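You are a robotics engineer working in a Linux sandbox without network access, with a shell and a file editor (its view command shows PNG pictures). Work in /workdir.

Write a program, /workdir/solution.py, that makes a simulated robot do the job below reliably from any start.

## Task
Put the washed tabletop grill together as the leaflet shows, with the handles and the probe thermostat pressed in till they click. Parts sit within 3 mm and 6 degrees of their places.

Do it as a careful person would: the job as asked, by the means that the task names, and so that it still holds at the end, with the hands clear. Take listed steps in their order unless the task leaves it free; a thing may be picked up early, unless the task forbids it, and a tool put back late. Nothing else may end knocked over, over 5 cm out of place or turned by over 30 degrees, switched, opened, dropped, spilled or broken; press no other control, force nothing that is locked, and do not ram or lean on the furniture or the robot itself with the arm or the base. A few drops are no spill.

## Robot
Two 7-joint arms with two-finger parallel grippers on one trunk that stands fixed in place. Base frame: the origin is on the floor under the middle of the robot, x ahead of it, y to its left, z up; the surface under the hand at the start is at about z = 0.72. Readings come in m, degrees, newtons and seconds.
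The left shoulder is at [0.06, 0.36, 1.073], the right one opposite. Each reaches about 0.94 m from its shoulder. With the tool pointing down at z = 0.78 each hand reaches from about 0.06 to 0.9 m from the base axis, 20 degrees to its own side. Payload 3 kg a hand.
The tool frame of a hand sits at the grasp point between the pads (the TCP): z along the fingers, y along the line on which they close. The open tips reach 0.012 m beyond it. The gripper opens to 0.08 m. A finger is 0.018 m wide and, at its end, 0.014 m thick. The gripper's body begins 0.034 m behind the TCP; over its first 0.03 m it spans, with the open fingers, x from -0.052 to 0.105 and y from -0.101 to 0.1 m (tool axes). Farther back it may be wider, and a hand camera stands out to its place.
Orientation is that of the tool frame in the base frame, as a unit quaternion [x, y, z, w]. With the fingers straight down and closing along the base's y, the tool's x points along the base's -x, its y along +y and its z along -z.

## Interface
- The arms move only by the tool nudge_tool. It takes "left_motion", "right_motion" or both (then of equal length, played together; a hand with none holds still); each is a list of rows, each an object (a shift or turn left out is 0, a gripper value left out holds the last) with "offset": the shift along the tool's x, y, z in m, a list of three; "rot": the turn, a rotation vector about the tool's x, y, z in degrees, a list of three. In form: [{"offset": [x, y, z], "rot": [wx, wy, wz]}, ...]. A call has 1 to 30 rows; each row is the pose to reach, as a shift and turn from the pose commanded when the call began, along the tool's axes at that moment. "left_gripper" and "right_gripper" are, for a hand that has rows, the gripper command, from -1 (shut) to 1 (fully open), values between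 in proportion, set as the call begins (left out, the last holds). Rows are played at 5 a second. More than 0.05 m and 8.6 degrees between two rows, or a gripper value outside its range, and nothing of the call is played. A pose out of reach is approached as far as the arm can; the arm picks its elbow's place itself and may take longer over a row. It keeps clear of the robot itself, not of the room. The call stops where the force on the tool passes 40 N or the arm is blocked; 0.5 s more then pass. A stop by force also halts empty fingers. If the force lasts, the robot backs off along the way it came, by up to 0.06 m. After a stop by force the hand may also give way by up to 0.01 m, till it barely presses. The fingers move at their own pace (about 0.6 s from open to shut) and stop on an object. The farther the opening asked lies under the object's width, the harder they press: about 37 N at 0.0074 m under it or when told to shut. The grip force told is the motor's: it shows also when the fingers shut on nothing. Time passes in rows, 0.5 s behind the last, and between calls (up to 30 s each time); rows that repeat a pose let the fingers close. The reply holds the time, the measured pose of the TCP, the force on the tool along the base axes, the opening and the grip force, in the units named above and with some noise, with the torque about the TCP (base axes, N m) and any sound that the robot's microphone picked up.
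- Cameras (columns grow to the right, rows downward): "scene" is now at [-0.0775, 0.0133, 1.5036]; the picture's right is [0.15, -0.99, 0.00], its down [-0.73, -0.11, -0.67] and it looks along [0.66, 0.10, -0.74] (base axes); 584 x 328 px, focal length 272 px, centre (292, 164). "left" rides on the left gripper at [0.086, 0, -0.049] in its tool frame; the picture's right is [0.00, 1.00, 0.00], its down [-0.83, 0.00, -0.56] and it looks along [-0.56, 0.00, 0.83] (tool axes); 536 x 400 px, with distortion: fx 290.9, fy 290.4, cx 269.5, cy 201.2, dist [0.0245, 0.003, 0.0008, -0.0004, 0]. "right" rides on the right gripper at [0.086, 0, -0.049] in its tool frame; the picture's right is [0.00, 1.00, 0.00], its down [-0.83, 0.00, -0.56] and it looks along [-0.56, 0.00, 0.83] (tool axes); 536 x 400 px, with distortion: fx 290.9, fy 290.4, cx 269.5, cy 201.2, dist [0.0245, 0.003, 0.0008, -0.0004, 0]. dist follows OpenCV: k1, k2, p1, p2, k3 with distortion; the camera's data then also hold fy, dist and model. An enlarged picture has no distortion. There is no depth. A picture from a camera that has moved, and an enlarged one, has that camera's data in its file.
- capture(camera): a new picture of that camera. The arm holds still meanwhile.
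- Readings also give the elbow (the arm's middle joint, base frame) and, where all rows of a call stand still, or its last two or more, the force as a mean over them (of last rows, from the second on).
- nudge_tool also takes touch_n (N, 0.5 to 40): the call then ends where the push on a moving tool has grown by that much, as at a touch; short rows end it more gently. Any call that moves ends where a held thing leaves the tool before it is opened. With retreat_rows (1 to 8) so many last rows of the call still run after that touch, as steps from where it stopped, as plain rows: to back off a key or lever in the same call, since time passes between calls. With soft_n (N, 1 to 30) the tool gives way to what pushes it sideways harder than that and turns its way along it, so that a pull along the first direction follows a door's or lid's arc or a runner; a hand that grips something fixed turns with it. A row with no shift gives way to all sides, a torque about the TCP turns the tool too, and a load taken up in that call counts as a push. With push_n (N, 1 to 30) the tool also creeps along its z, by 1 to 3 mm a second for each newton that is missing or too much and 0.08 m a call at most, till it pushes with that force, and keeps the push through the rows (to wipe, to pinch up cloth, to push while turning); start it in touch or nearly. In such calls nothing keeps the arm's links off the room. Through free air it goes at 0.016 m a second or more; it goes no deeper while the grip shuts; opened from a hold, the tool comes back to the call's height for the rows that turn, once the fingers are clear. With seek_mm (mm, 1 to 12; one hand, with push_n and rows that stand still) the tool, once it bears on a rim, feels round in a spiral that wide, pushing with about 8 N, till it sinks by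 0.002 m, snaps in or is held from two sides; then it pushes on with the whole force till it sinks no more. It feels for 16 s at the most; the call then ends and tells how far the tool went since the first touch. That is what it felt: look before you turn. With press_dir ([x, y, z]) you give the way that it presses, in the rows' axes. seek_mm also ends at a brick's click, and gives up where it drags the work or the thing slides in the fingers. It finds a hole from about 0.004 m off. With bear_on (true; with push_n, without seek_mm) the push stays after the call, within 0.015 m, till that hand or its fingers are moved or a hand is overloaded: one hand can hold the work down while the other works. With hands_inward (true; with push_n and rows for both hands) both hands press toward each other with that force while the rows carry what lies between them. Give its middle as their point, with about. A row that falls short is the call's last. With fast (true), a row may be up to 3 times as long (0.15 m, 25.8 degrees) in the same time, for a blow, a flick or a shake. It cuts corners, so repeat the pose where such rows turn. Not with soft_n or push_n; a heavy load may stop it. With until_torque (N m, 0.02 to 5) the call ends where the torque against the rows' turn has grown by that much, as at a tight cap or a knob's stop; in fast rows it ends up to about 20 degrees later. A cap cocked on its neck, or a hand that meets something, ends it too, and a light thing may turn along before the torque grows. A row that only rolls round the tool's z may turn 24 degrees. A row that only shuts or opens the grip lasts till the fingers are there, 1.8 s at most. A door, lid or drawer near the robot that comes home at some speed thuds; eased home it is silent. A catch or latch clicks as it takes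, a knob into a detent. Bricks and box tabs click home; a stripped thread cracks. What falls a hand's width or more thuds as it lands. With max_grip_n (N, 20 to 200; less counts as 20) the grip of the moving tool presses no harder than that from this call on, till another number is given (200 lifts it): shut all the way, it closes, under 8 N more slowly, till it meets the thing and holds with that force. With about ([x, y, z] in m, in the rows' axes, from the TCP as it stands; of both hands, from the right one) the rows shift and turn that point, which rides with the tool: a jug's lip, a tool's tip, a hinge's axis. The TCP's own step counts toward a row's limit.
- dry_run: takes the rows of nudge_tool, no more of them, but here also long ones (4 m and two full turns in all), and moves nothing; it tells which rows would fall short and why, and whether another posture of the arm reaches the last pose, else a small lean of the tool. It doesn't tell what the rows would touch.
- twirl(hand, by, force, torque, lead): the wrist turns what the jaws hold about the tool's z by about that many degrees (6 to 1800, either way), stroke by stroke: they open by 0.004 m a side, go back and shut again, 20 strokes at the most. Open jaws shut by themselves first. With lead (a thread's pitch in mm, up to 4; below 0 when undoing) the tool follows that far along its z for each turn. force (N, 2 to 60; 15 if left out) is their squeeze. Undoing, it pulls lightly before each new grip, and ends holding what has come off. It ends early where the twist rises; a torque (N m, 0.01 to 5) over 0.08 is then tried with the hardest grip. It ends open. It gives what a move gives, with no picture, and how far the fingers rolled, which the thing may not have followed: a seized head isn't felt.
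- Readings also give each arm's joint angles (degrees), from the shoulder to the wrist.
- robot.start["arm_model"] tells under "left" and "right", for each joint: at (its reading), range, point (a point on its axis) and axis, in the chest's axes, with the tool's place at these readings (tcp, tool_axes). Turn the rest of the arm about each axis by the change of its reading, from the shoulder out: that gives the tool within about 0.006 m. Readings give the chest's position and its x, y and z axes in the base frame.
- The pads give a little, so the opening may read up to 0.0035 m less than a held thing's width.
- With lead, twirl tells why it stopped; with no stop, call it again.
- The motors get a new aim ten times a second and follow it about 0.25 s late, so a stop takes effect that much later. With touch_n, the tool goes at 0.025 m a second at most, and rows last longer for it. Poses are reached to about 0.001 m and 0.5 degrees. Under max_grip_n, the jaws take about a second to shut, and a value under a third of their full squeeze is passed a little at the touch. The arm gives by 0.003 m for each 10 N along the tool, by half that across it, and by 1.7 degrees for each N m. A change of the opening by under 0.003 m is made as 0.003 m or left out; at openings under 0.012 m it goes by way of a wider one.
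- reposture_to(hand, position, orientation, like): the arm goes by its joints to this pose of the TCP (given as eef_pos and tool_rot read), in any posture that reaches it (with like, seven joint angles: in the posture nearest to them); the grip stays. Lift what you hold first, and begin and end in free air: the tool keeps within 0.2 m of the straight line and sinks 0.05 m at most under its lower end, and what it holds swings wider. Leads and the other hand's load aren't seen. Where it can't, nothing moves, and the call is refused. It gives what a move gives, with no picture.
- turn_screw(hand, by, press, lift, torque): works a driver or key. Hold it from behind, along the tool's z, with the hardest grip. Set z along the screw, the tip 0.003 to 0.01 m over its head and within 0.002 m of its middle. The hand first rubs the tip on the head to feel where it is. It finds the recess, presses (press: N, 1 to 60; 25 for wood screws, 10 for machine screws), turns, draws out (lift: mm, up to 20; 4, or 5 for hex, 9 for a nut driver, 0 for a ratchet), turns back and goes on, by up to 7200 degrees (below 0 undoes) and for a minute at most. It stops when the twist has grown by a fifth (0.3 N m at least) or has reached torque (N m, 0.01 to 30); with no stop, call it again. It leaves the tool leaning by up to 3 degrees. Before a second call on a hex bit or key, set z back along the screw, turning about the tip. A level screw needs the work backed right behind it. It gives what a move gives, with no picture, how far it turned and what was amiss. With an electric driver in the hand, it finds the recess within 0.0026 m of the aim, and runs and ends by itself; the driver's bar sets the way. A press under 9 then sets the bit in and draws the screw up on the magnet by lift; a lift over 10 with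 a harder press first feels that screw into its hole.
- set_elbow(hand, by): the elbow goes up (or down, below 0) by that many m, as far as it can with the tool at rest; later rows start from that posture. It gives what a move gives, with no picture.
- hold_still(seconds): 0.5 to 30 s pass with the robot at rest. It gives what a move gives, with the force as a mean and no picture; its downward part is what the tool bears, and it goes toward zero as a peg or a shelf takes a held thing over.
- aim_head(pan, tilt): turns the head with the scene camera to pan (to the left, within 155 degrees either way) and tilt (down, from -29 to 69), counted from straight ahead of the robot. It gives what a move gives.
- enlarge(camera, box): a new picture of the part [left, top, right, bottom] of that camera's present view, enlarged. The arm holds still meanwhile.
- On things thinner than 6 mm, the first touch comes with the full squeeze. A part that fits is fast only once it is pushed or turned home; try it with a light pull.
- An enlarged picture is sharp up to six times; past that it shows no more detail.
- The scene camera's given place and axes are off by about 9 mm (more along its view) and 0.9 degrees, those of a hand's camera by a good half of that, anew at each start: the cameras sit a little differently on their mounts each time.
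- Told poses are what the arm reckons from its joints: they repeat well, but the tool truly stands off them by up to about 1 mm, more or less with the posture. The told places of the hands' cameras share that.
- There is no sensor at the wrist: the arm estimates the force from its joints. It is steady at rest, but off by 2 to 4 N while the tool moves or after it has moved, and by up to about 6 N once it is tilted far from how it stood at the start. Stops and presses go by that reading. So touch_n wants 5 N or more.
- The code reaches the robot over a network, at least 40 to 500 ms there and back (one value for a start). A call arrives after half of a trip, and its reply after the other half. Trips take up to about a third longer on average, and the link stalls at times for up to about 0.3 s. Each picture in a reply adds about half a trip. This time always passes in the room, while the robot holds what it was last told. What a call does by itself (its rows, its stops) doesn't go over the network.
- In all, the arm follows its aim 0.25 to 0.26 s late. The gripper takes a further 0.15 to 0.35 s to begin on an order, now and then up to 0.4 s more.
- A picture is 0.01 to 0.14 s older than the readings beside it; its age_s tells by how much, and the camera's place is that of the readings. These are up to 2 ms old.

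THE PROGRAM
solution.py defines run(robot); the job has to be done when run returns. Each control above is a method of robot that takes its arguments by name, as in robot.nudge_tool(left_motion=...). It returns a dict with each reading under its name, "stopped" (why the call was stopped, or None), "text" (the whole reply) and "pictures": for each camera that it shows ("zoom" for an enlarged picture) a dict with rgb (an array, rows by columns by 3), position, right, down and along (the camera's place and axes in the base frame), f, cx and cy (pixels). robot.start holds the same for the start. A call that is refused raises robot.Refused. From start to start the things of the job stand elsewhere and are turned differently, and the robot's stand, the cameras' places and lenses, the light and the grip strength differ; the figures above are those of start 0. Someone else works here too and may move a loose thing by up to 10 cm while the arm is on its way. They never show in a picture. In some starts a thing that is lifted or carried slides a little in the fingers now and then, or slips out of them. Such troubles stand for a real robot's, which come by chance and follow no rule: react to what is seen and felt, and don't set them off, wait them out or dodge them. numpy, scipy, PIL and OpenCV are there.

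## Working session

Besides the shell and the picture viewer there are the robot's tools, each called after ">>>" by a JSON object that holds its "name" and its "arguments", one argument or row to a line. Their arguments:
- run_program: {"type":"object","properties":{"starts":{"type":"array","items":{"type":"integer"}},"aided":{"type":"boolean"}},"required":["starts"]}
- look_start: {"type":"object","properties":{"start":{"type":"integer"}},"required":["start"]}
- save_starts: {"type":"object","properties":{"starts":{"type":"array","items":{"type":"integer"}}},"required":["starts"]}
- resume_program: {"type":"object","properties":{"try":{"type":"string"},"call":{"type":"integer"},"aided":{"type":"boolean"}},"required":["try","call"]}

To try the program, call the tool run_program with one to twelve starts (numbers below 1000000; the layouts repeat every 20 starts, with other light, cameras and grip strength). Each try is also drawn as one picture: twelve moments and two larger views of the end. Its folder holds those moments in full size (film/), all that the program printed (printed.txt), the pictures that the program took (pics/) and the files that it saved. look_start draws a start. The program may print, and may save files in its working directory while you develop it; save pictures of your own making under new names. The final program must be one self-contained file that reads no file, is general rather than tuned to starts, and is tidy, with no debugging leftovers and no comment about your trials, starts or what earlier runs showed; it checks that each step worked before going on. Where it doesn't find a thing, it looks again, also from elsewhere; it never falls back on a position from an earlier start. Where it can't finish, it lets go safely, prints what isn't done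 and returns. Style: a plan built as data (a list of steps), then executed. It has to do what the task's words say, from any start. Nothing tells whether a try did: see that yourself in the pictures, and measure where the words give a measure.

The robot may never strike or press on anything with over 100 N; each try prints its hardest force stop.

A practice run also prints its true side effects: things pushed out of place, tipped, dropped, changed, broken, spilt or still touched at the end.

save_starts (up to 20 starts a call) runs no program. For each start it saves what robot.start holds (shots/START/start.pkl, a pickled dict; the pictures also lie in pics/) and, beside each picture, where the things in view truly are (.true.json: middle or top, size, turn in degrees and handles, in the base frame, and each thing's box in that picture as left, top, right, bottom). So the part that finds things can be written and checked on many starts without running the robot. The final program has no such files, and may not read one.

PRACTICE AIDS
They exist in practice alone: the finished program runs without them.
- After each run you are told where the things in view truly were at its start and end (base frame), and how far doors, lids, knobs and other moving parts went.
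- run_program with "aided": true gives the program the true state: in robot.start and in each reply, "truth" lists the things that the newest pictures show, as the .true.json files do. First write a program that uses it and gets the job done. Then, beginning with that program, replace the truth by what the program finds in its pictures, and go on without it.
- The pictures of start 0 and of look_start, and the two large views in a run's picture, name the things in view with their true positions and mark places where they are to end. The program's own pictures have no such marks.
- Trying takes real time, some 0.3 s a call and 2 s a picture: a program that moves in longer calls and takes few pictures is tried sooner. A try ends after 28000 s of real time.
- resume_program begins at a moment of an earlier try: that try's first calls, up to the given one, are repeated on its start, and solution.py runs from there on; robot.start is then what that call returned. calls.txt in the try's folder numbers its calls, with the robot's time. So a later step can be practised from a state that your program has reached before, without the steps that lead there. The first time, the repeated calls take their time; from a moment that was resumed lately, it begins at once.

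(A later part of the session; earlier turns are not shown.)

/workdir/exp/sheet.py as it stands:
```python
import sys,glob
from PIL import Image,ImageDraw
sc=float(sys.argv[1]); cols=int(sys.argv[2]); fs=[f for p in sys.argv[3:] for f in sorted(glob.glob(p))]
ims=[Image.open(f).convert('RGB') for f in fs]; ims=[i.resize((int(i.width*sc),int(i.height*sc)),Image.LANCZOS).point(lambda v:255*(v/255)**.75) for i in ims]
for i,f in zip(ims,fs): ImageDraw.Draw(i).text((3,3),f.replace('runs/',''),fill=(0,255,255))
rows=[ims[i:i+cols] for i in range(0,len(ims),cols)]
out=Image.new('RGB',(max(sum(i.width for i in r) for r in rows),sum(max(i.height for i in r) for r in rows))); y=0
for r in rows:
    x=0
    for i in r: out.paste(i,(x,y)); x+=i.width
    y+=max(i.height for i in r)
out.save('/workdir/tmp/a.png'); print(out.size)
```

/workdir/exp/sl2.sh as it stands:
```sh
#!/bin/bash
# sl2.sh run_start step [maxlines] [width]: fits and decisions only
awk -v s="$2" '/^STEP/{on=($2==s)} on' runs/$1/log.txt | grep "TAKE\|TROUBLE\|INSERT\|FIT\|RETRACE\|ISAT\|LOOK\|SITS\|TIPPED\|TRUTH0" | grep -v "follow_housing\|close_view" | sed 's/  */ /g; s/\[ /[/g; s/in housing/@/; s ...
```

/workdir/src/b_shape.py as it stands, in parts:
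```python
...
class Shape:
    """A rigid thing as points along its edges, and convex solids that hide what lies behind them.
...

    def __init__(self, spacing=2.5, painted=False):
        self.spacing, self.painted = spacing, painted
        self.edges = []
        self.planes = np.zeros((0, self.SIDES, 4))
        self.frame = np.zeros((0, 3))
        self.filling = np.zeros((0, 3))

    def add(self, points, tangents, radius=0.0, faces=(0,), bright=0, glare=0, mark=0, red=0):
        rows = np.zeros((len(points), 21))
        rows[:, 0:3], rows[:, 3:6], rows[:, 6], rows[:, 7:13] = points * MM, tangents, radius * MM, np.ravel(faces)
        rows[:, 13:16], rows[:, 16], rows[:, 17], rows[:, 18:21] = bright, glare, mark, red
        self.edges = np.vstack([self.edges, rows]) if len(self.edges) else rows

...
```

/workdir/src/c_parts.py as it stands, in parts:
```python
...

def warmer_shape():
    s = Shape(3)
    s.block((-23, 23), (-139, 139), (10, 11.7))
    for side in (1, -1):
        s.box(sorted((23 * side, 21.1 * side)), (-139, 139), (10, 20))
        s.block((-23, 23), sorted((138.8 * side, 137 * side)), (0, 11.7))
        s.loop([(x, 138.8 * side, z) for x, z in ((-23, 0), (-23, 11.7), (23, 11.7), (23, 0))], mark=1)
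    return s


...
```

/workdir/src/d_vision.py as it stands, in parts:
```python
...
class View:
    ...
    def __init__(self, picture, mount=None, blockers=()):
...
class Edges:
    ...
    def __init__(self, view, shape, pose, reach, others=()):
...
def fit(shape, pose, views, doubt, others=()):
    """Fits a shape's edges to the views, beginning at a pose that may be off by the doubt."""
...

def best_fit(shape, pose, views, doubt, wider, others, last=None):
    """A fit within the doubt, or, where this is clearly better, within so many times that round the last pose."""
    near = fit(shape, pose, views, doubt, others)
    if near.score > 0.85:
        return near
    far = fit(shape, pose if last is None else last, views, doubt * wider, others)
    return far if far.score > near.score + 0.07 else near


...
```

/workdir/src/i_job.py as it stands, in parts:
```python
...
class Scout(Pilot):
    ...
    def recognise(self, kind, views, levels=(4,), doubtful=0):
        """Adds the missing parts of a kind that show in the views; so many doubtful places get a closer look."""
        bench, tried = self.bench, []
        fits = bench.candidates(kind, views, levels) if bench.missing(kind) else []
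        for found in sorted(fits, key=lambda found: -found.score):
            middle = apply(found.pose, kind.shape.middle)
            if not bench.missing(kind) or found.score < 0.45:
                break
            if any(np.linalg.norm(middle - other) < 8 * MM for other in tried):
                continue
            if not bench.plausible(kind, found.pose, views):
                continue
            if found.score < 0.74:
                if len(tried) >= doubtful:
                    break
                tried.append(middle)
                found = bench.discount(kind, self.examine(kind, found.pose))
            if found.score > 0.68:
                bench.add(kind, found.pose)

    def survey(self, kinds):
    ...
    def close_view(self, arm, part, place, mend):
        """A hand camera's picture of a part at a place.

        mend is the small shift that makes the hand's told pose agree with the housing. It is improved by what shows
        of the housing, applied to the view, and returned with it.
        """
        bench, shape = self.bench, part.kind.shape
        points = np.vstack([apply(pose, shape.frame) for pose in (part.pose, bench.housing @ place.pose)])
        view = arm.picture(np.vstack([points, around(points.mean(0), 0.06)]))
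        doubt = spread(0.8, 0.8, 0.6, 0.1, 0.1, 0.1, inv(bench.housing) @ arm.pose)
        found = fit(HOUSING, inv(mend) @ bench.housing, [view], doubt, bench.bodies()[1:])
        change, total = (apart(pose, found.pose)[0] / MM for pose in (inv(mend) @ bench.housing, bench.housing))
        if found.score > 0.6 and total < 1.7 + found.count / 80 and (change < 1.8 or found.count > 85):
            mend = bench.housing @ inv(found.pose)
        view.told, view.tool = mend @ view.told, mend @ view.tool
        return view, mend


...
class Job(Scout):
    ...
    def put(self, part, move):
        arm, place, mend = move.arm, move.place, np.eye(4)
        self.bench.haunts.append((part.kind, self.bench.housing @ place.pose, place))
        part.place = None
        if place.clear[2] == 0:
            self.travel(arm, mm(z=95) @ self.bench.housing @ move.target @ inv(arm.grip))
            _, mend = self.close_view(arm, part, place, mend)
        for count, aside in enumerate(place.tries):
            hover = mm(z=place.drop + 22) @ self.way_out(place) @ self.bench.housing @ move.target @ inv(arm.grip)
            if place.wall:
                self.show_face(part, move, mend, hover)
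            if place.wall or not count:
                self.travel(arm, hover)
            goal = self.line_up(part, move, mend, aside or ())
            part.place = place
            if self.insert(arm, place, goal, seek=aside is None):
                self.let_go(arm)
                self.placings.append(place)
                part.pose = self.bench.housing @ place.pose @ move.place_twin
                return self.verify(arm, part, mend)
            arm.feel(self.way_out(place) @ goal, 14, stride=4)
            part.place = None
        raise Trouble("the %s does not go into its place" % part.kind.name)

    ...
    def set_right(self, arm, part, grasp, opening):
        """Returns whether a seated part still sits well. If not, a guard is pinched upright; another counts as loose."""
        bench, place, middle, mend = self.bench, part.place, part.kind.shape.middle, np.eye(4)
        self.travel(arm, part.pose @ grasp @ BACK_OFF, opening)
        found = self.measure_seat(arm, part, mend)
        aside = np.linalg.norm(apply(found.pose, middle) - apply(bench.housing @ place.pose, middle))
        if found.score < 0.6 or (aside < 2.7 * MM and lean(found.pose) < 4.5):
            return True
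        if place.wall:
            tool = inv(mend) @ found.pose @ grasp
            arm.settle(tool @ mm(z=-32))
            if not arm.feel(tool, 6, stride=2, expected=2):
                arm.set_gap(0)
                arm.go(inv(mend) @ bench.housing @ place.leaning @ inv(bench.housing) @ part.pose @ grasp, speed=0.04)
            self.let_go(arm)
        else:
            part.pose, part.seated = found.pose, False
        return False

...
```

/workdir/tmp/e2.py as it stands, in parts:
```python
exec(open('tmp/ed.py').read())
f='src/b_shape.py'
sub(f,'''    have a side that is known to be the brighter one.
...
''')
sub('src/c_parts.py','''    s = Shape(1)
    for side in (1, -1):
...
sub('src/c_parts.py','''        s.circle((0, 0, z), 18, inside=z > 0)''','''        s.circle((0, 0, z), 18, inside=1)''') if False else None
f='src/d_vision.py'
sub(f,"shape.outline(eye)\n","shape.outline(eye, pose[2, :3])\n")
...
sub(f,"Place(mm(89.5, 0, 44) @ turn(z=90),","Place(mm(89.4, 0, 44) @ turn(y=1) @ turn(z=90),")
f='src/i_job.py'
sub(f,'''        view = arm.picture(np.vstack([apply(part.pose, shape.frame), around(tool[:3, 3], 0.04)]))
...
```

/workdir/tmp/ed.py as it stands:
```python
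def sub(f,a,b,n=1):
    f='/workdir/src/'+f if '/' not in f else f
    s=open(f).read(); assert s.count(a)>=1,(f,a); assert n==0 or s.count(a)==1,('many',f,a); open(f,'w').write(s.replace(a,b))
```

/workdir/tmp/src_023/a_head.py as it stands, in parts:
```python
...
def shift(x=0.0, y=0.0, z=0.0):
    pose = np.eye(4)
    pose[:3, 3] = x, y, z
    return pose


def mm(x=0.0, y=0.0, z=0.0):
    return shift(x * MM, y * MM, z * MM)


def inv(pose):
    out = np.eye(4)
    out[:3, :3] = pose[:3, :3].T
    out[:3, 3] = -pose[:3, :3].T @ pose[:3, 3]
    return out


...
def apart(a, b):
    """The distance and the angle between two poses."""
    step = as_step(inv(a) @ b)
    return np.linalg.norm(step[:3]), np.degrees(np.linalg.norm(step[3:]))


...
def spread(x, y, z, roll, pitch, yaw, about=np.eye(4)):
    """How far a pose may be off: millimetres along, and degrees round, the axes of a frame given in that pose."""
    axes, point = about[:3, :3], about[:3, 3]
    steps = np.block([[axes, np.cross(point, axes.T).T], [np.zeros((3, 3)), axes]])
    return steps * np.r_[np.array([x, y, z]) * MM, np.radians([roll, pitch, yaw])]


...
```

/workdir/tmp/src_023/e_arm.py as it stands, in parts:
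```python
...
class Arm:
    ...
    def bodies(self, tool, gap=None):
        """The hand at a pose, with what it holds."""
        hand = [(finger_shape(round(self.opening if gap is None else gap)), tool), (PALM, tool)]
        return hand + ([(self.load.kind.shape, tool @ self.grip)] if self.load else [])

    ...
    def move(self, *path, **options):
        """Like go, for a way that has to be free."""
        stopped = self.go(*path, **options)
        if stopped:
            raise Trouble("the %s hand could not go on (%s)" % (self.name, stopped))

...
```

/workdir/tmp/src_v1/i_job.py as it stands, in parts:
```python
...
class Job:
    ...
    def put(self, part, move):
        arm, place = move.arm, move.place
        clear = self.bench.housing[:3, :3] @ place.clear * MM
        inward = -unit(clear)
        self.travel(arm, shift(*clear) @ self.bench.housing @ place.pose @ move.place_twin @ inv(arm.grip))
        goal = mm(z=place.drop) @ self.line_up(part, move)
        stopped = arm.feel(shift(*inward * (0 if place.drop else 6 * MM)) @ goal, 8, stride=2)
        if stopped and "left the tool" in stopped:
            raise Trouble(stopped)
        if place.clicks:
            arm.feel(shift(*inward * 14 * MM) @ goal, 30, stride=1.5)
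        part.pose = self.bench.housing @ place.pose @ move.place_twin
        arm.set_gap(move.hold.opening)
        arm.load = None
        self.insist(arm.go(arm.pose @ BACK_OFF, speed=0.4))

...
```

```bash
cd /workdir && cat exp/mends3.py; cat src/e_arm.py
```

```text
from exp.refit import *
import os
if not os.path.exists('tmp/m3.pkl'):
    R=pickle.load(open('tmp/red.pkl','rb')); rows=[]
    for d,f,st,arm,row in R:
        sc,n,*m=row[1]
        if sc>.6 and np.linalg.norm(m)<1.7+n/80:
            D=pickle.load(open(d+'/'+f+'.pkl','rb')); rows.append((d,st,arm,n,np.array(m),D['views'][0]['tool'],D['found']))
    pickle.dump(rows,open('tmp/m3.pkl','wb'))
rows=pickle.load(open('tmp/m3.pkl','rb'))
def ev(width,prior,other,cap,least):
    E=[];S=[]
    for i,(d,st,arm,n,m,T,H) in enumerate(rows):
        if n<130 or st<5 or st==20: continue
        past=[r for r in rows[max(0,i-90):i] if r[0]==d and r[1]<st and r[3]>least]
        w=np.array([min(r[3],cap)/cap*np.exp(-(apart(T,r[5])[1]/width)**2)*(1 if r[2]==arm else other) for r in past])
        p=(w@np.array([r[4] for r in past]))/(w.sum()+prior) if len(w) else np.zeros(3)
        E.append(m-p); S.append(st)
    E=np.array(E); return np.sqrt((E**2).mean(0)),np.percentile(np.linalg.norm(E[:,:2],axis=1),[50,90,98])
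for a in [(1e4,1e6,0,200,85),(1e4,1,0,200,85),(1e4,3,0,200,85),(1e4,3,1,200,85),(1e4,3,.3,200,85),(90,1,0,200,85),(90,2,0,200,85),(90,2,.3,200,85),(60,1,0,200,85),(60,1,.3,200,85),(60,1,1,200,85),(40,1,.3,200,85),(120,2,0,200,85),(120,2,0,100,130)]:
    print(a,*ev(*a))
# ----------------------------------------------------------------------------------------------------------- arms

class Camera:
    """A camera on a carrier: a hand, or for the head camera the robot's base."""

    def __init__(self, robot, name, carrier):
        self.robot, self.name = robot, name
        self.first = View(robot.start["pictures"][name])
        self.place = inv(carrier) @ self.first.told
        self.mount = np.eye(4)
        self.focal_scale = 1.0

    def picture(self, carrier, points=None, most=5.0):
        frame = self.first.size
        low, high = np.zeros(2), frame.astype(float)
        if points is not None:
            local = apply(inv(carrier @ self.place @ self.mount), points)
            pixels = self.first.focal * local[:, :2] / np.maximum(local[:, 2:], 0.02) + self.first.centre
            pixels = np.clip(pixels, low, high)
            size = frame * np.clip(np.max((np.ptp(pixels, axis=0) + 10) / frame), 1 / most, 1)
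            low = np.clip((pixels.min(0) + pixels.max(0) - size) / 2, 0, frame - size)
            high = low + size
        box = [int(round(v)) for v in (*low, *high)]
        view = View(self.robot.enlarge(camera=self.name, box=box)["pictures"]["zoom"], self.mount)
        view.focal *= self.focal_scale
        return view


class Arm:
    """One arm with its hand and camera. Moves are given as poses of the tool in the base frame."""
    ROW_SHIFT, ROW_TURN = 0.044, 7.8

    def __init__(self, robot, name):
        self.robot, self.name = robot, name
        self.side = 1 if name == "left" else -1
        self.reply = robot.start
        model = robot.start["arm_model"][name]
        chest = shift(*robot.start["chest position"])
        chest[:3, :3] = np.array(robot.start["chest axes"]).T
        tool = shift(*model["tcp"])
        tool[:3, :3] = Rotation.from_matrix(np.array(model["tool_axes"]).T).as_matrix()
        self.rest_tool = chest @ tool
        self.rest_angles = np.array(model["at"])
        self.points = apply(chest, model["point"])
        self.axes = unit(np.array(model["axis"])) @ chest[:3, :3].T
        self.limits = np.array(model["range"])
        self.camera = Camera(robot, name, self.pose)
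        self.aim = None                 # the commanded pose, while the tool is pressed away from it
        self.load = None                # the part in the fingers
        self.hold = None                # how it was grasped
        self.grip = None                # its pose in the tool's frame
        self.clicked = False
        self.home = shift(0.42, 0.46 * self.side, 1.02) @ DOWN

    # kinematics

    def forward(self, angles):
        """The tool's pose, and the points and axes of the joints."""
        moved, points, axes = np.eye(4), np.zeros((7, 3)), np.zeros((7, 3))
        for i, change in enumerate(np.radians(angles - self.rest_angles)):
            points[i], axes[i] = moved[:3, :3] @ self.points[i] + moved[:3, 3], moved[:3, :3] @ self.axes[i]
            joint = np.eye(4)
            joint[:3, :3] = cv2.Rodrigues(self.axes[i] * change)[0]
            joint[:3, 3] = self.points[i] - joint[:3, :3] @ self.points[i]
            moved = moved @ joint
        return moved @ self.rest_tool, points, axes

    def solve(self, pose):
        """The joint angles that reach a pose with the elbow up, or None."""
        towards = pose[:3, 3] - 0.2 * pose[:3, 2] - self.points[0]
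        if np.linalg.norm(towards) > 0.83:
            return None
        swing = np.degrees(np.arctan2(towards[1], towards[0])) * self.axes[0, 2]
        angles = np.array([swing, 20.0, 0.0, 110.0, 0.0, 50.0, 0.0])
        reached, _, axes = self.forward(angles)
        rest = Rotation.from_matrix(pose[:3, :3] @ reached[:3, :3].T).as_quat()
        angles[6] = np.degrees(2 * np.arctan2(rest[:3] @ axes[6], rest[3]))
        pull = np.array([0, 0, 1, 0, 0.08, 0, 0]) * 3e-5
        for _ in range(30):
            reached, points, axes = self.forward(angles)
            error = np.r_[pose[:3, 3] - reached[:3, 3], cv2.Rodrigues(pose[:3, :3] @ reached[:3, :3].T)[0].ravel()]
            if np.linalg.norm(error) < 2e-4:
                middle = self.limits[6].mean()
                angles[6] = (angles[6] - middle + 180) % 360 - 180 + middle
                return angles
            slopes = np.c_[np.cross(axes, reached[:3, 3] - points), axes]
            step = np.linalg.solve(slopes @ slopes.T + np.diag(pull + 5e-6), slopes @ error - pull * np.radians(angles))
            angles += np.degrees(step) * min(1, 0.5 / np.abs(step).max())
            angles[3] = max(angles[3], 29.0)
        return None

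    def strain(self, pose):
        """How awkward a pose is: near zero where it is easy, infinite where it is not to be used."""
        angles = self.solve(pose)
        if angles is None:
            return np.inf
        room = np.minimum(angles - self.limits[:, 0], self.limits[:, 1] - angles)
        margins = np.array([room.min() - 3, (angles[3] - 38) * 0.8, angles[5] + 10, (115 - abs(angles[4])) * 0.6])
        return np.inf if margins.min() < 0 else float(np.sum((np.maximum(25 - margins, 0) / 12) ** 2))

    # readings

    @property
    def pose(self):
        pose = shift(*self.reply[self.name + "_eef_pos"])
        pose[:3, :3] = Rotation.from_quat(self.reply[self.name + "_tool_rot"]).as_matrix()
        return pose

    @property
    def angles(self):
        return np.array(self.reply[self.name + "_joint angles"])

    @property
    def force(self):
        return np.array(self.reply[self.name + "_wrist_force"])

    @property
    def opening(self):
        return self.reply[self.name + "_finger_gap"] / MM

    @property
    def squeezes(self):
        return self.reply[self.name + "_gripper_force"] > 5

    def bodies(self, tool, gap=None):
        """The hand at a pose, with what it holds."""
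        hand = [(finger_shape(round(self.opening if gap is None else gap)), tool), (PALM, tool)]
        return hand + ([(self.load.kind.shape, tool @ self.grip)] if self.load else [])

    def limbs(self):
        """The upper arm and the forearm where they are now."""
        shape, points = Shape(1000), self.forward(self.angles)[1] / MM
        shape.rod(points[1], points[3], 150)
        shape.rod(points[3], points[5], 130)
        return shape, np.eye(4)

    # moves

    def note(self, reply):
        """Takes in the reply to a move; returns why the move was stopped, if it was."""
        self.reply, self.aim = reply, None
        self.clicked |= bool(re.search(r"heard:.*(snap|click)", reply["text"]))
        if self.load:
            self.load.pose = self.pose @ self.grip
            if "left the tool" in (reply["stopped"] or ""):
                part, self.load = self.load, None
                raise Lost(part, "slipped out of the fingers")
        return reply["stopped"]

    def play(self, poses, gap=None, **options):
        """Plays one call of rows; returns why it was stopped, if it was."""
        back = inv(self.pose if self.aim is None else self.aim)
        steps = [as_step(back @ pose) for pose in poses]
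        options[self.name + "_motion"] = [{"offset": s[:3].tolist(), "rot": np.degrees(s[3:]).tolist()} for s in steps]
        if gap is not None:
            options[self.name + "_gripper"] = float(np.clip(2 * gap / OPEN - 1, -1, 1))
        try:
            stopped = self.note(self.robot.nudge_tool(**options))
        except self.robot.Refused as refusal:
            raise Trouble("a move of the %s hand was refused (%s)" % (self.name, refusal))
        pressed = np.linalg.norm(self.force) > 9 and apart(self.pose, poses[-1])[0] < 0.015
        if pressed and not stopped and "push_n" not in options:
            self.aim = poses[-1]
        return stopped

    def pace(self, path, speed=1.0):
        """Rows along a list of poses, which begin and end gently."""
        path = [self.pose] + list(path)
        steps = [as_step(inv(a) @ b) for a, b in zip(path, path[1:])]
        sizes = [max(np.linalg.norm(s[:3]) / self.ROW_SHIFT, np.degrees(np.linalg.norm(s[3:])) / self.ROW_TURN, 1e-6)
                 for s in steps]
        marks = np.r_[0, np.cumsum(sizes)] / speed
        count = int(np.ceil(marks[-1] + 1))
        strides = np.ones(count)
        strides[[0, -1]] = 0.5
        poses = []
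        for at in np.cumsum(strides) / strides.sum() * marks[-1]:
            i = min(np.searchsorted(marks, at, "right") - 1, len(steps) - 1)
            poses.append(path[i] @ as_pose(steps[i] * (at - marks[i]) / (marks[i + 1] - marks[i])))
        return poses

    def go(self, *path, speed=1.0, gap=None, rest=1, **options):
        """Moves along straight pieces through the poses; returns why it was stopped, if it was."""
        poses = self.pace(path, speed) + [path[-1]] * rest
        while poses:
            count = len(poses) if len(poses) <= 30 and self.short_turn(poses) else 20
            part, poses = poses[:count], poses[count:]
            stopped = self.play(part, gap, **options)
            if stopped:
                return stopped
            distance, angle = apart(self.pose, part[-1])
            if poses and (distance > 0.004 or angle > 0.5):
                if distance > 0.02 or angle > 5:
                    return "fell short"
                poses.insert(0, part[-1])
        return None

    def short_turn(self, poses):
        return max(apart(self.pose, pose)[1] for pose in poses) < 170

    def move(self, *path, **options):
        """Like go, for a way that has to be free."""
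        stopped = self.go(*path, **options)
        if stopped:
            raise Trouble("the %s hand could not go on (%s)" % (self.name, stopped))

    def settle(self, pose):
        """Goes gently to a pose, and once more if the joints have stuck short of it."""
        for _ in range(2):
            self.move(pose, speed=0.3)
            distance, angle = apart(self.pose, pose)
            if distance < 1 * MM and angle < 0.6:
                break

    def feel(self, pose, force, stride=1.2, expected=np.inf):
        """Creeps to a pose, by so many millimetres a row, till it is there or the push has grown by the force.

        The felt force is noisy, so a touch that comes more than the expected millimetres early is tried again.
        """
        stopped = self.go(pose, speed=stride * MM / self.ROW_SHIFT, touch_n=force)
        if stopped and apart(self.pose, pose)[0] > expected * MM:
            return self.feel(pose, force + 1, stride)
        return stopped

    def seek(self, direction, force):
        """Feels round for the opening that the held part has missed, and pushes it in."""
        self.play([self.pose] * 3, push_n=force, seek_mm=4, press_dir=(direction @ self.pose[:3, :3]).tolist())

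    def swing(self, tool, start, end):
        """Tips a hanging part up or down, from one share of its angle to another; tool is the pose at the first."""
        if not self.hold.hang:
            return tool
        level = tool @ self.grip @ inv(self.hold.tip(start))
        path = [level @ self.hold.tip(share) @ inv(self.grip) for share in np.linspace(start, end, 8)]
        self.go(*path[1:], speed=0.25, touch_n=20)
        return path[-1]

    def set_gap(self, gap):
        self.play([self.pose] * 4, gap)

    def route(self, pose, height):
        """A path at a height from over the tool to over a pose, on which the wrist turns as its joints allow."""
        start, goal = self.solve(self.pose), self.solve(pose)
        if goal is None:
            raise Trouble("a pose is out of the %s arm's reach" % self.name)
        start = self.angles if start is None else start
        a, b = self.pose[:3, 3], pose[:3, 3]
        a, b = np.r_[a[:2], max(a[2], height)], np.r_[b[:2], max(b[2], height)]
        first, last = (inv(self.forward(angles)[0]) @ end for angles, end in ((start, self.pose), (goal, pose)))
        path = []
        for share in np.linspace(0, 1, 9):
            between = self.forward(start + (goal - start) * share)[0]
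            between = between @ as_pose(as_step(first) * (1 - share) + as_step(last) * share)
            if self.load and self.hold.hang:
                between = turn(z=heading(between) - heading(self.pose)) @ self.pose
            between[:3, 3] = a + (b - a) * share
            path.append(between)
        return path

    def raise_elbow(self):
        """Brings the elbow back up if it has swung to a side."""
        angles = self.solve(self.pose)
        if angles is None:
            return
        if np.linalg.norm(self.forward(angles)[1][3] - self.forward(self.angles)[1][3]) > 0.06:
            self.note(self.robot.set_elbow(hand=self.name, by=0.2))

    # pictures

    def viewpoint(self, target, bearing, slant, distance, roll=0.0):
        """The tool pose from which the camera looks at a target, along a bearing and a slant from straight down."""
        eye = shift(*target) @ turn(z=bearing) @ turn(y=-slant) @ turn(z=90) @ turn(x=180) @ turn(z=roll)
        return eye @ shift(z=-distance) @ inv(self.camera.place @ self.camera.mount)

    def picture(self, points=None):
        """An enlarged picture that takes in the points, or the camera's whole view."""
        view = self.camera.picture(self.pose, points)
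        view.tool = view.told @ inv(self.camera.place)
        view.blockers = [(finger_shape(round(self.opening)), view.tool)]
        return view
```

```bash
cd /workdir && cat > tmp/e1.py <<'E'
exec(open('tmp/ed.py').read())
sub('d_vision.py','''def best_fit(shape, pose, views, doubt, wider, others, last=None):''','''def slide(shape, found, views, others):
    """The fit itself, or for a long thing one farther along it, where its marked ends show much better."""
    fits = [fit(shape, found.pose @ mm(y=y), views, spread(0.5, 4, 0.5, 0.3, 0.3, 0.3), others) for y in shape.slides]
    best = max(fits, key=lambda other: other.marked, default=found)
    return best if best.marked > max(18, 2 * found.marked) else found


def best_fit(shape, pose, views, doubt, wider, others, last=None):''')
sub('d_vision.py','''    return far if far.score > near.score + 0.07 else near''','''    return slide(shape, far if far.score > near.score + 0.07 else near, views, others)''')
sub('b_shape.py','''    def __init__(self, spacing=2.5, painted=False):
        self.spacing, self.painted = spacing, painted
''','''    def __init__(self, spacing=2.5, painted=False, slides=()):
        self.spacing, self.painted = spacing, painted
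        self.slides = slides        # shifts along its y after which most of its edges would still fit, mm
''')
sub('c_parts.py','''def warmer_shape():
    s = Shape(3)''','''def warmer_shape():
    s = Shape(3, slides=(-50, -37, -24, -11, 11, 24, 37, 50))''')
sub('i_job.py','''            if found.score > 0.68:
                bench.add(kind, found.pose)
''','''            if found.score > 0.68:
                bench.add(kind, slide(kind.shape, found, views, bench.bodies()).pose)
''')
sub('e_arm.py','''        self.clicked = False
        self.home''','''        self.clicked = False
        self.mends = []                 # tool poses, how far the tool truly stood off them, and how sure that is
        self.home''')
sub('e_arm.py','''    # readings
''','''    def usual_mend(self, pose):
        """The shift from a told pose to the true one, as it has been seen to be in postures like that one."""
        weights = [sure * np.exp(-(apart(pose, other)[1] / 60) ** 2) for other, _, sure in self.mends]
        total = sum((weight * off for weight, (_, off, _) in zip(weights, self.mends)), np.zeros(3))
        return shift(*total / (sum(weights) + 1))

    # readings
''')
sub('i_job.py','''            mend = bench.housing @ inv(found.pose)
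''','''            mend = bench.housing @ inv(found.pose)
            if found.count > 85:
                arm.mends.append((arm.pose, (mend @ arm.pose - arm.pose)[:3, 3], min(found.count / 200, 1)))
''')
sub('i_job.py','''        arm, place, mend = move.arm, move.place, np.eye(4)
''','''        arm, place = move.arm, move.place
        mend = arm.usual_mend(self.bench.housing @ move.target @ inv(arm.grip))
''')
sub('i_job.py','''        bench, place, middle, mend = self.bench, part.place, part.kind.shape.middle, np.eye(4)
''','''        bench, place, middle, mend = self.bench, part.place, part.kind.shape.middle, arm.usual_mend(part.pose @ grasp)
''')
E
python3 tmp/e1.py; sed -n 276,286p src/i_job.py | head -0; for s in 84 87 97; do echo == $s; exp/sl2.sh 023_start$s 15 70 150 | sed -n '/TRUTH0/,$p' | head -34; done
```

```text
== 84
TRUTH0 grill_housing(0,0,31|-90,0) cooking_plate(1,1,70|-89,0) heat_reflector(0,1,47|-90,0) insulator(-55,95,53|-97,0) insulator(-54,-95,53|128,180) i
 f289_seat_guard 0.89/249 0.94/122 0.82/127 [0.1 0.1 -0. 5.6 0.1 -0.2] @ [5.1 129.1 44. 5.6 0.1 -0.2]
 f292_seat_guard 0.88/347 0.99/173 0.77/174 [-0.2 0. 0.2 -0.7 0. -0. ] @ [89. 0.2 44.2 -0.5 0.6 -90. ]
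TIPPED bun_warmer(43,-1,106|91,0) long_splash_guard(92,0,79|-90,6) sloped_splash_guard(5,126,79|0,6) sloped_splash_guard(7,-128,79|0,3)
 LOOK sloped splash guard left seat 10 call 650
 f295_seat_guard 0.84/251 0.92/123 0.75/128 [-0.9 0.1 0.4 5.9 -0. -0.2] @ [4.1 129.1 44.4 5.9 -0. -0.2]
 f296_seat_guard 0.81/259 0.89/124 0.76/129 [-2.8 0.1 0.6 5.8 -0.3 -0.2] @ [2.2 129.1 44.6 5.8 -0.3 -0.2]
 SITS False
 LOOK sloped splash guard left seat 10 call 659
 f299_seat_guard 0.83/254 0.89/127 0.76/127 [-0. -0.2 0.2 2. 0.1 -0. ] @ [5. 128.8 44.2 2. 0.1 -0. ]
 f300_seat_guard 0.82/246 0.85/125 0.78/121 [1.2 -0.4 1.5 1.8 0.4 -0.1] @ [6.2 128.6 45.5 1.8 0.4 -0.1]
 SITS True
 LOOK sloped splash guard right seat 11 call 662
 f303_seat_guard 0.86/189 0.85/121 0.91/68 [-0.3 -0.2 -0. -5.6 -0.1 0.2] @ [4.7 -129.2 44. -5.6 -0.1 0.2]
 SITS False
 LOOK sloped splash guard right seat 11 call 673
 f306_seat_guard 0.88/200 0.86/129 0.95/70 [-0.1 -0. 0.1 -2.1 -0. 0. ] @ [4.9 -129. 44.1 -2.1 -0. 0. ]
 SITS True
 LOOK long splash guard left seat 12 call 676
 f309_seat_guard 0.75/334 0.80/156 0.69/177 [-0.1 0.1 0.9 -2.8 0. -0. ] @ [89.1 0.1 44.9 -2.2 2.2 -90. ]
 f310_seat_guard 0.83/335 0.82/157 0.82/178 [0.3 -0.1 2.2 -2.9 -0.3 -0.1] @ [88.9 -0.3 46.2 -2.5 2. -90.1]
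 SITS False
 LOOK long splash guard left seat 12 call 686
 f313_seat_guard 0.88/358 0.96/183 0.78/175 [-0.1 0. 0.2 -1.7 0.1 -0.1] @ [89. 0.1 44.2 -1.2 1.4 -90.1]
 SITS True
 LOOK bun warmer left seat 13 call 689
 f316_seat_warmer 0.84/798 0.75/323 0.91/475 [-2.1 -1.5 0.6 -0.1 0.5 0. ] @ [42.2 -1.5 96.3 -0.1 0.3 0.1]
 f317_seat_warmer 0.85/798 0.78/323 0.90/475 [-2.3 -1.7 0.5 -0.1 0.9 0. ] @ [42. -1.8 96.2 -0. 0.7 0.1]
 SITS True
== 87
TRUTH0 grill_housing(0,0,31|-90,0) cooking_plate(0,1,70|-90,0) heat_reflector(0,0,47|-90,0) insulator(-54,94,53|25,0) insulator(56,95,53|55,0) insulat
 f280_seat_guard 0.96/193 0.97/127 0.94/66 [-0.1 0.1 -0. -2.4 0.1 -0. ] @ [4.9 -128.9 44. -2.4 0.1 -0. ]
 f283_seat_guard 0.92/356 0.94/179 0.90/177 [-0.1 0.1 -0. -2.6 -0.1 -0.1] @ [89.1 0.1 44. -2.1 2. -90.1]
TIPPED bun_warmer(43,5,106|90,0) long_splash_guard(92,0,79|-90,6) sloped_splash_guard(6,130,79|0,2) sloped_splash_guard(6,-126,79|0,6)
 LOOK sloped splash guard left seat 10 call 617
 f286_seat_guard 0.73/245 0.86/126 0.58/119 [1.4 -0.4 -0.1 -0.7 0.1 0.4] @ [6.4 128.6 43.9 -0.7 0.1 0.4]
 f287_seat_guard 0.81/284 0.76/161 0.86/125 [-2.6 -0.8 3.8 -1. 0.5 0.4] @ [2.4 128.2 47.8 -1. 0.5 0.4]
 SITS False
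 LOOK sloped splash guard left seat 10 call 626
 f290_seat_guard 0.73/250 0.86/124 0.59/126 [-1.3 -0.5 -0.3 -1.5 -0.2 0.5] @ [3.7 128.5 43.7 -1.5 -0.2 0.5]
 f291_seat_guard 0.81/287 0.76/161 0.88/126 [-1.6 -1.1 3.6 -2. 0.6 0.4] @ [3.4 127.9 47.6 -2. 0.6 0.4]
 SITS False
 LOOK sloped splash guard left seat 10 call 635
 f294_seat_guard 0.72/253 0.84/126 0.59/127 [-1. -0.4 0.1 -1.4 -0.1 0.4] @ [4. 128.6 44.1 -1.4 -0.1 0.4]
 f295_seat_guard 0.85/256 0.84/128 0.84/128 [-2.7 -0.2 2.5 -1.2 0.2 0.7] @ [2.3 128.8 46.5 -1.2 0.2 0.7]
 SITS False
 LOOK sloped splash guard right seat 11 call 644
 f298_seat_guard 0.92/189 0.90/119 0.97/70 [0.4 -0.2 0.1 -4.3 0. 0.1] @ [5.4 -129.2 44.1 -4.3 0. 0.1]
 SITS True
 LOOK long splash guard left seat 12 call 648
 f301_seat_guard 0.91/356 0.95/178 0.87/178 [-0. -0. -0. -6.1 -0.1 -0.1] @ [89. 0. 44. -4.9 4.7 -90. ]
 SITS False
 LOOK long splash guard left seat 12 call 659
 f304_seat_guard 0.92/355 0.94/179 0.90/176 [-0.2 0.1 -0. -2.4 -0. -0.1] @ [89.1 0.2 44. -1.9 1.9 -90. ]
 SITS True
 LOOK bun warmer left seat 13 call 662
 f307_seat_warmer 0.89/808 0.90/311 0.87/496 [1.3 2.9 -0. -0.3 -0.8 -0.2] @ [44. 3.6 96.1 -0.2 -1. -0.6]
 SITS False
== 97
TRUTH0 grill_housing(0,0,31|-90,0) cooking_plate(-4,1,70|-90,0) heat_reflector(1,-1,47|-90,0) insulator(-56,94,53|-20,0) insulator(-55,-96,53|81,0) in
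 f489_seat_guard 0.85/187 0.81/123 0.96/64 [-0.1 -0.1 -0. -3.6 -0. 0.1] @ [4.9 -129.1 44. -3.6 -0. 0.1]
 f492_seat_guard 0.93/357 0.97/184 0.88/173 [-0.4 -0.1 -0.2 -2.6 0.1 -0.1] @ [88.9 0.4 43.8 -2. 2.2 -90.1]
TIPPED bun_warmer(42,4,106|-90,0) long_splash_guard(92,0,79|-90,6) sloped_splash_guard(5,128,79|0,1) sloped_splash_guard(5,-126,79|0,6)
 LOOK sloped splash guard left seat 10 call 1032
 f495_seat_guard 0.85/256 0.80/137 0.91/119 [0.1 -0.1 0.4 1.1 0.1 0. ] @ [5.1 128.9 44.4 1.1 0.1 0. ]
 f496_seat_guard 0.83/286 0.78/154 0.88/132 [0.3 -0.3 0.9 0.9 0. -0.1] @ [5.3 128.7 44.9 0.9 0. -0.1]
 SITS True
 LOOK sloped splash guard right seat 11 call 1036
 f499_seat_guard 0.89/183 0.87/119 0.98/64 [0.6 -0.2 0.1 -5.7 0. 0.2] @ [5.6 -129.2 44.1 -5.7 0. 0.2]
 SITS False
 LOOK sloped splash guard right seat 11 call 1047
 f502_seat_guard 0.90/191 0.86/130 0.98/64 [-0.1 0.2 0. -1.8 -0. -0.1] @ [4.9 -128.8 44. -1.8 -0. -0.1]
 SITS True
 LOOK long splash guard left seat 12 call 1050
 f505_seat_guard 0.91/342 0.95/168 0.87/174 [-0.5 -0. -0.2 -6.7 -0. -0.1] @ [89. 0.5 43.8 -5.2 5.2 -90. ]
 SITS False
 LOOK long splash guard left seat 12 call 1061
 f508_seat_guard 0.90/356 0.95/184 0.84/172 [-0.3 0.1 -0.3 -6. -0. -0.1] @ [89.1 0.3 43.7 -4.7 4.7 -90. ]
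 SITS False
 LOOK long splash guard left seat 12 call 1070
 f511_seat_guard 0.93/360 0.93/187 0.92/173 [1. 0.1 0. -2. 0.1 -0. ] @ [89.1 -1. 44. -1.5 1.7 -90. ]
 SITS True
 LOOK bun warmer right seat 13 call 1073
 f514_seat_warmer 0.87/770 0.93/315 0.84/455 [2.5 1. 0.8 -0.3 -1. -0.2] @ [42. -0.2 95.9 -1.8 -0.1 179.9]
 SITS True
```

```bash
cd /workdir && python3 exp/sheet.py 0.75 1 runs/023_start87/f290*.jpg runs/023_start87/f291*.jpg
```

```text
(1260, 890)
```

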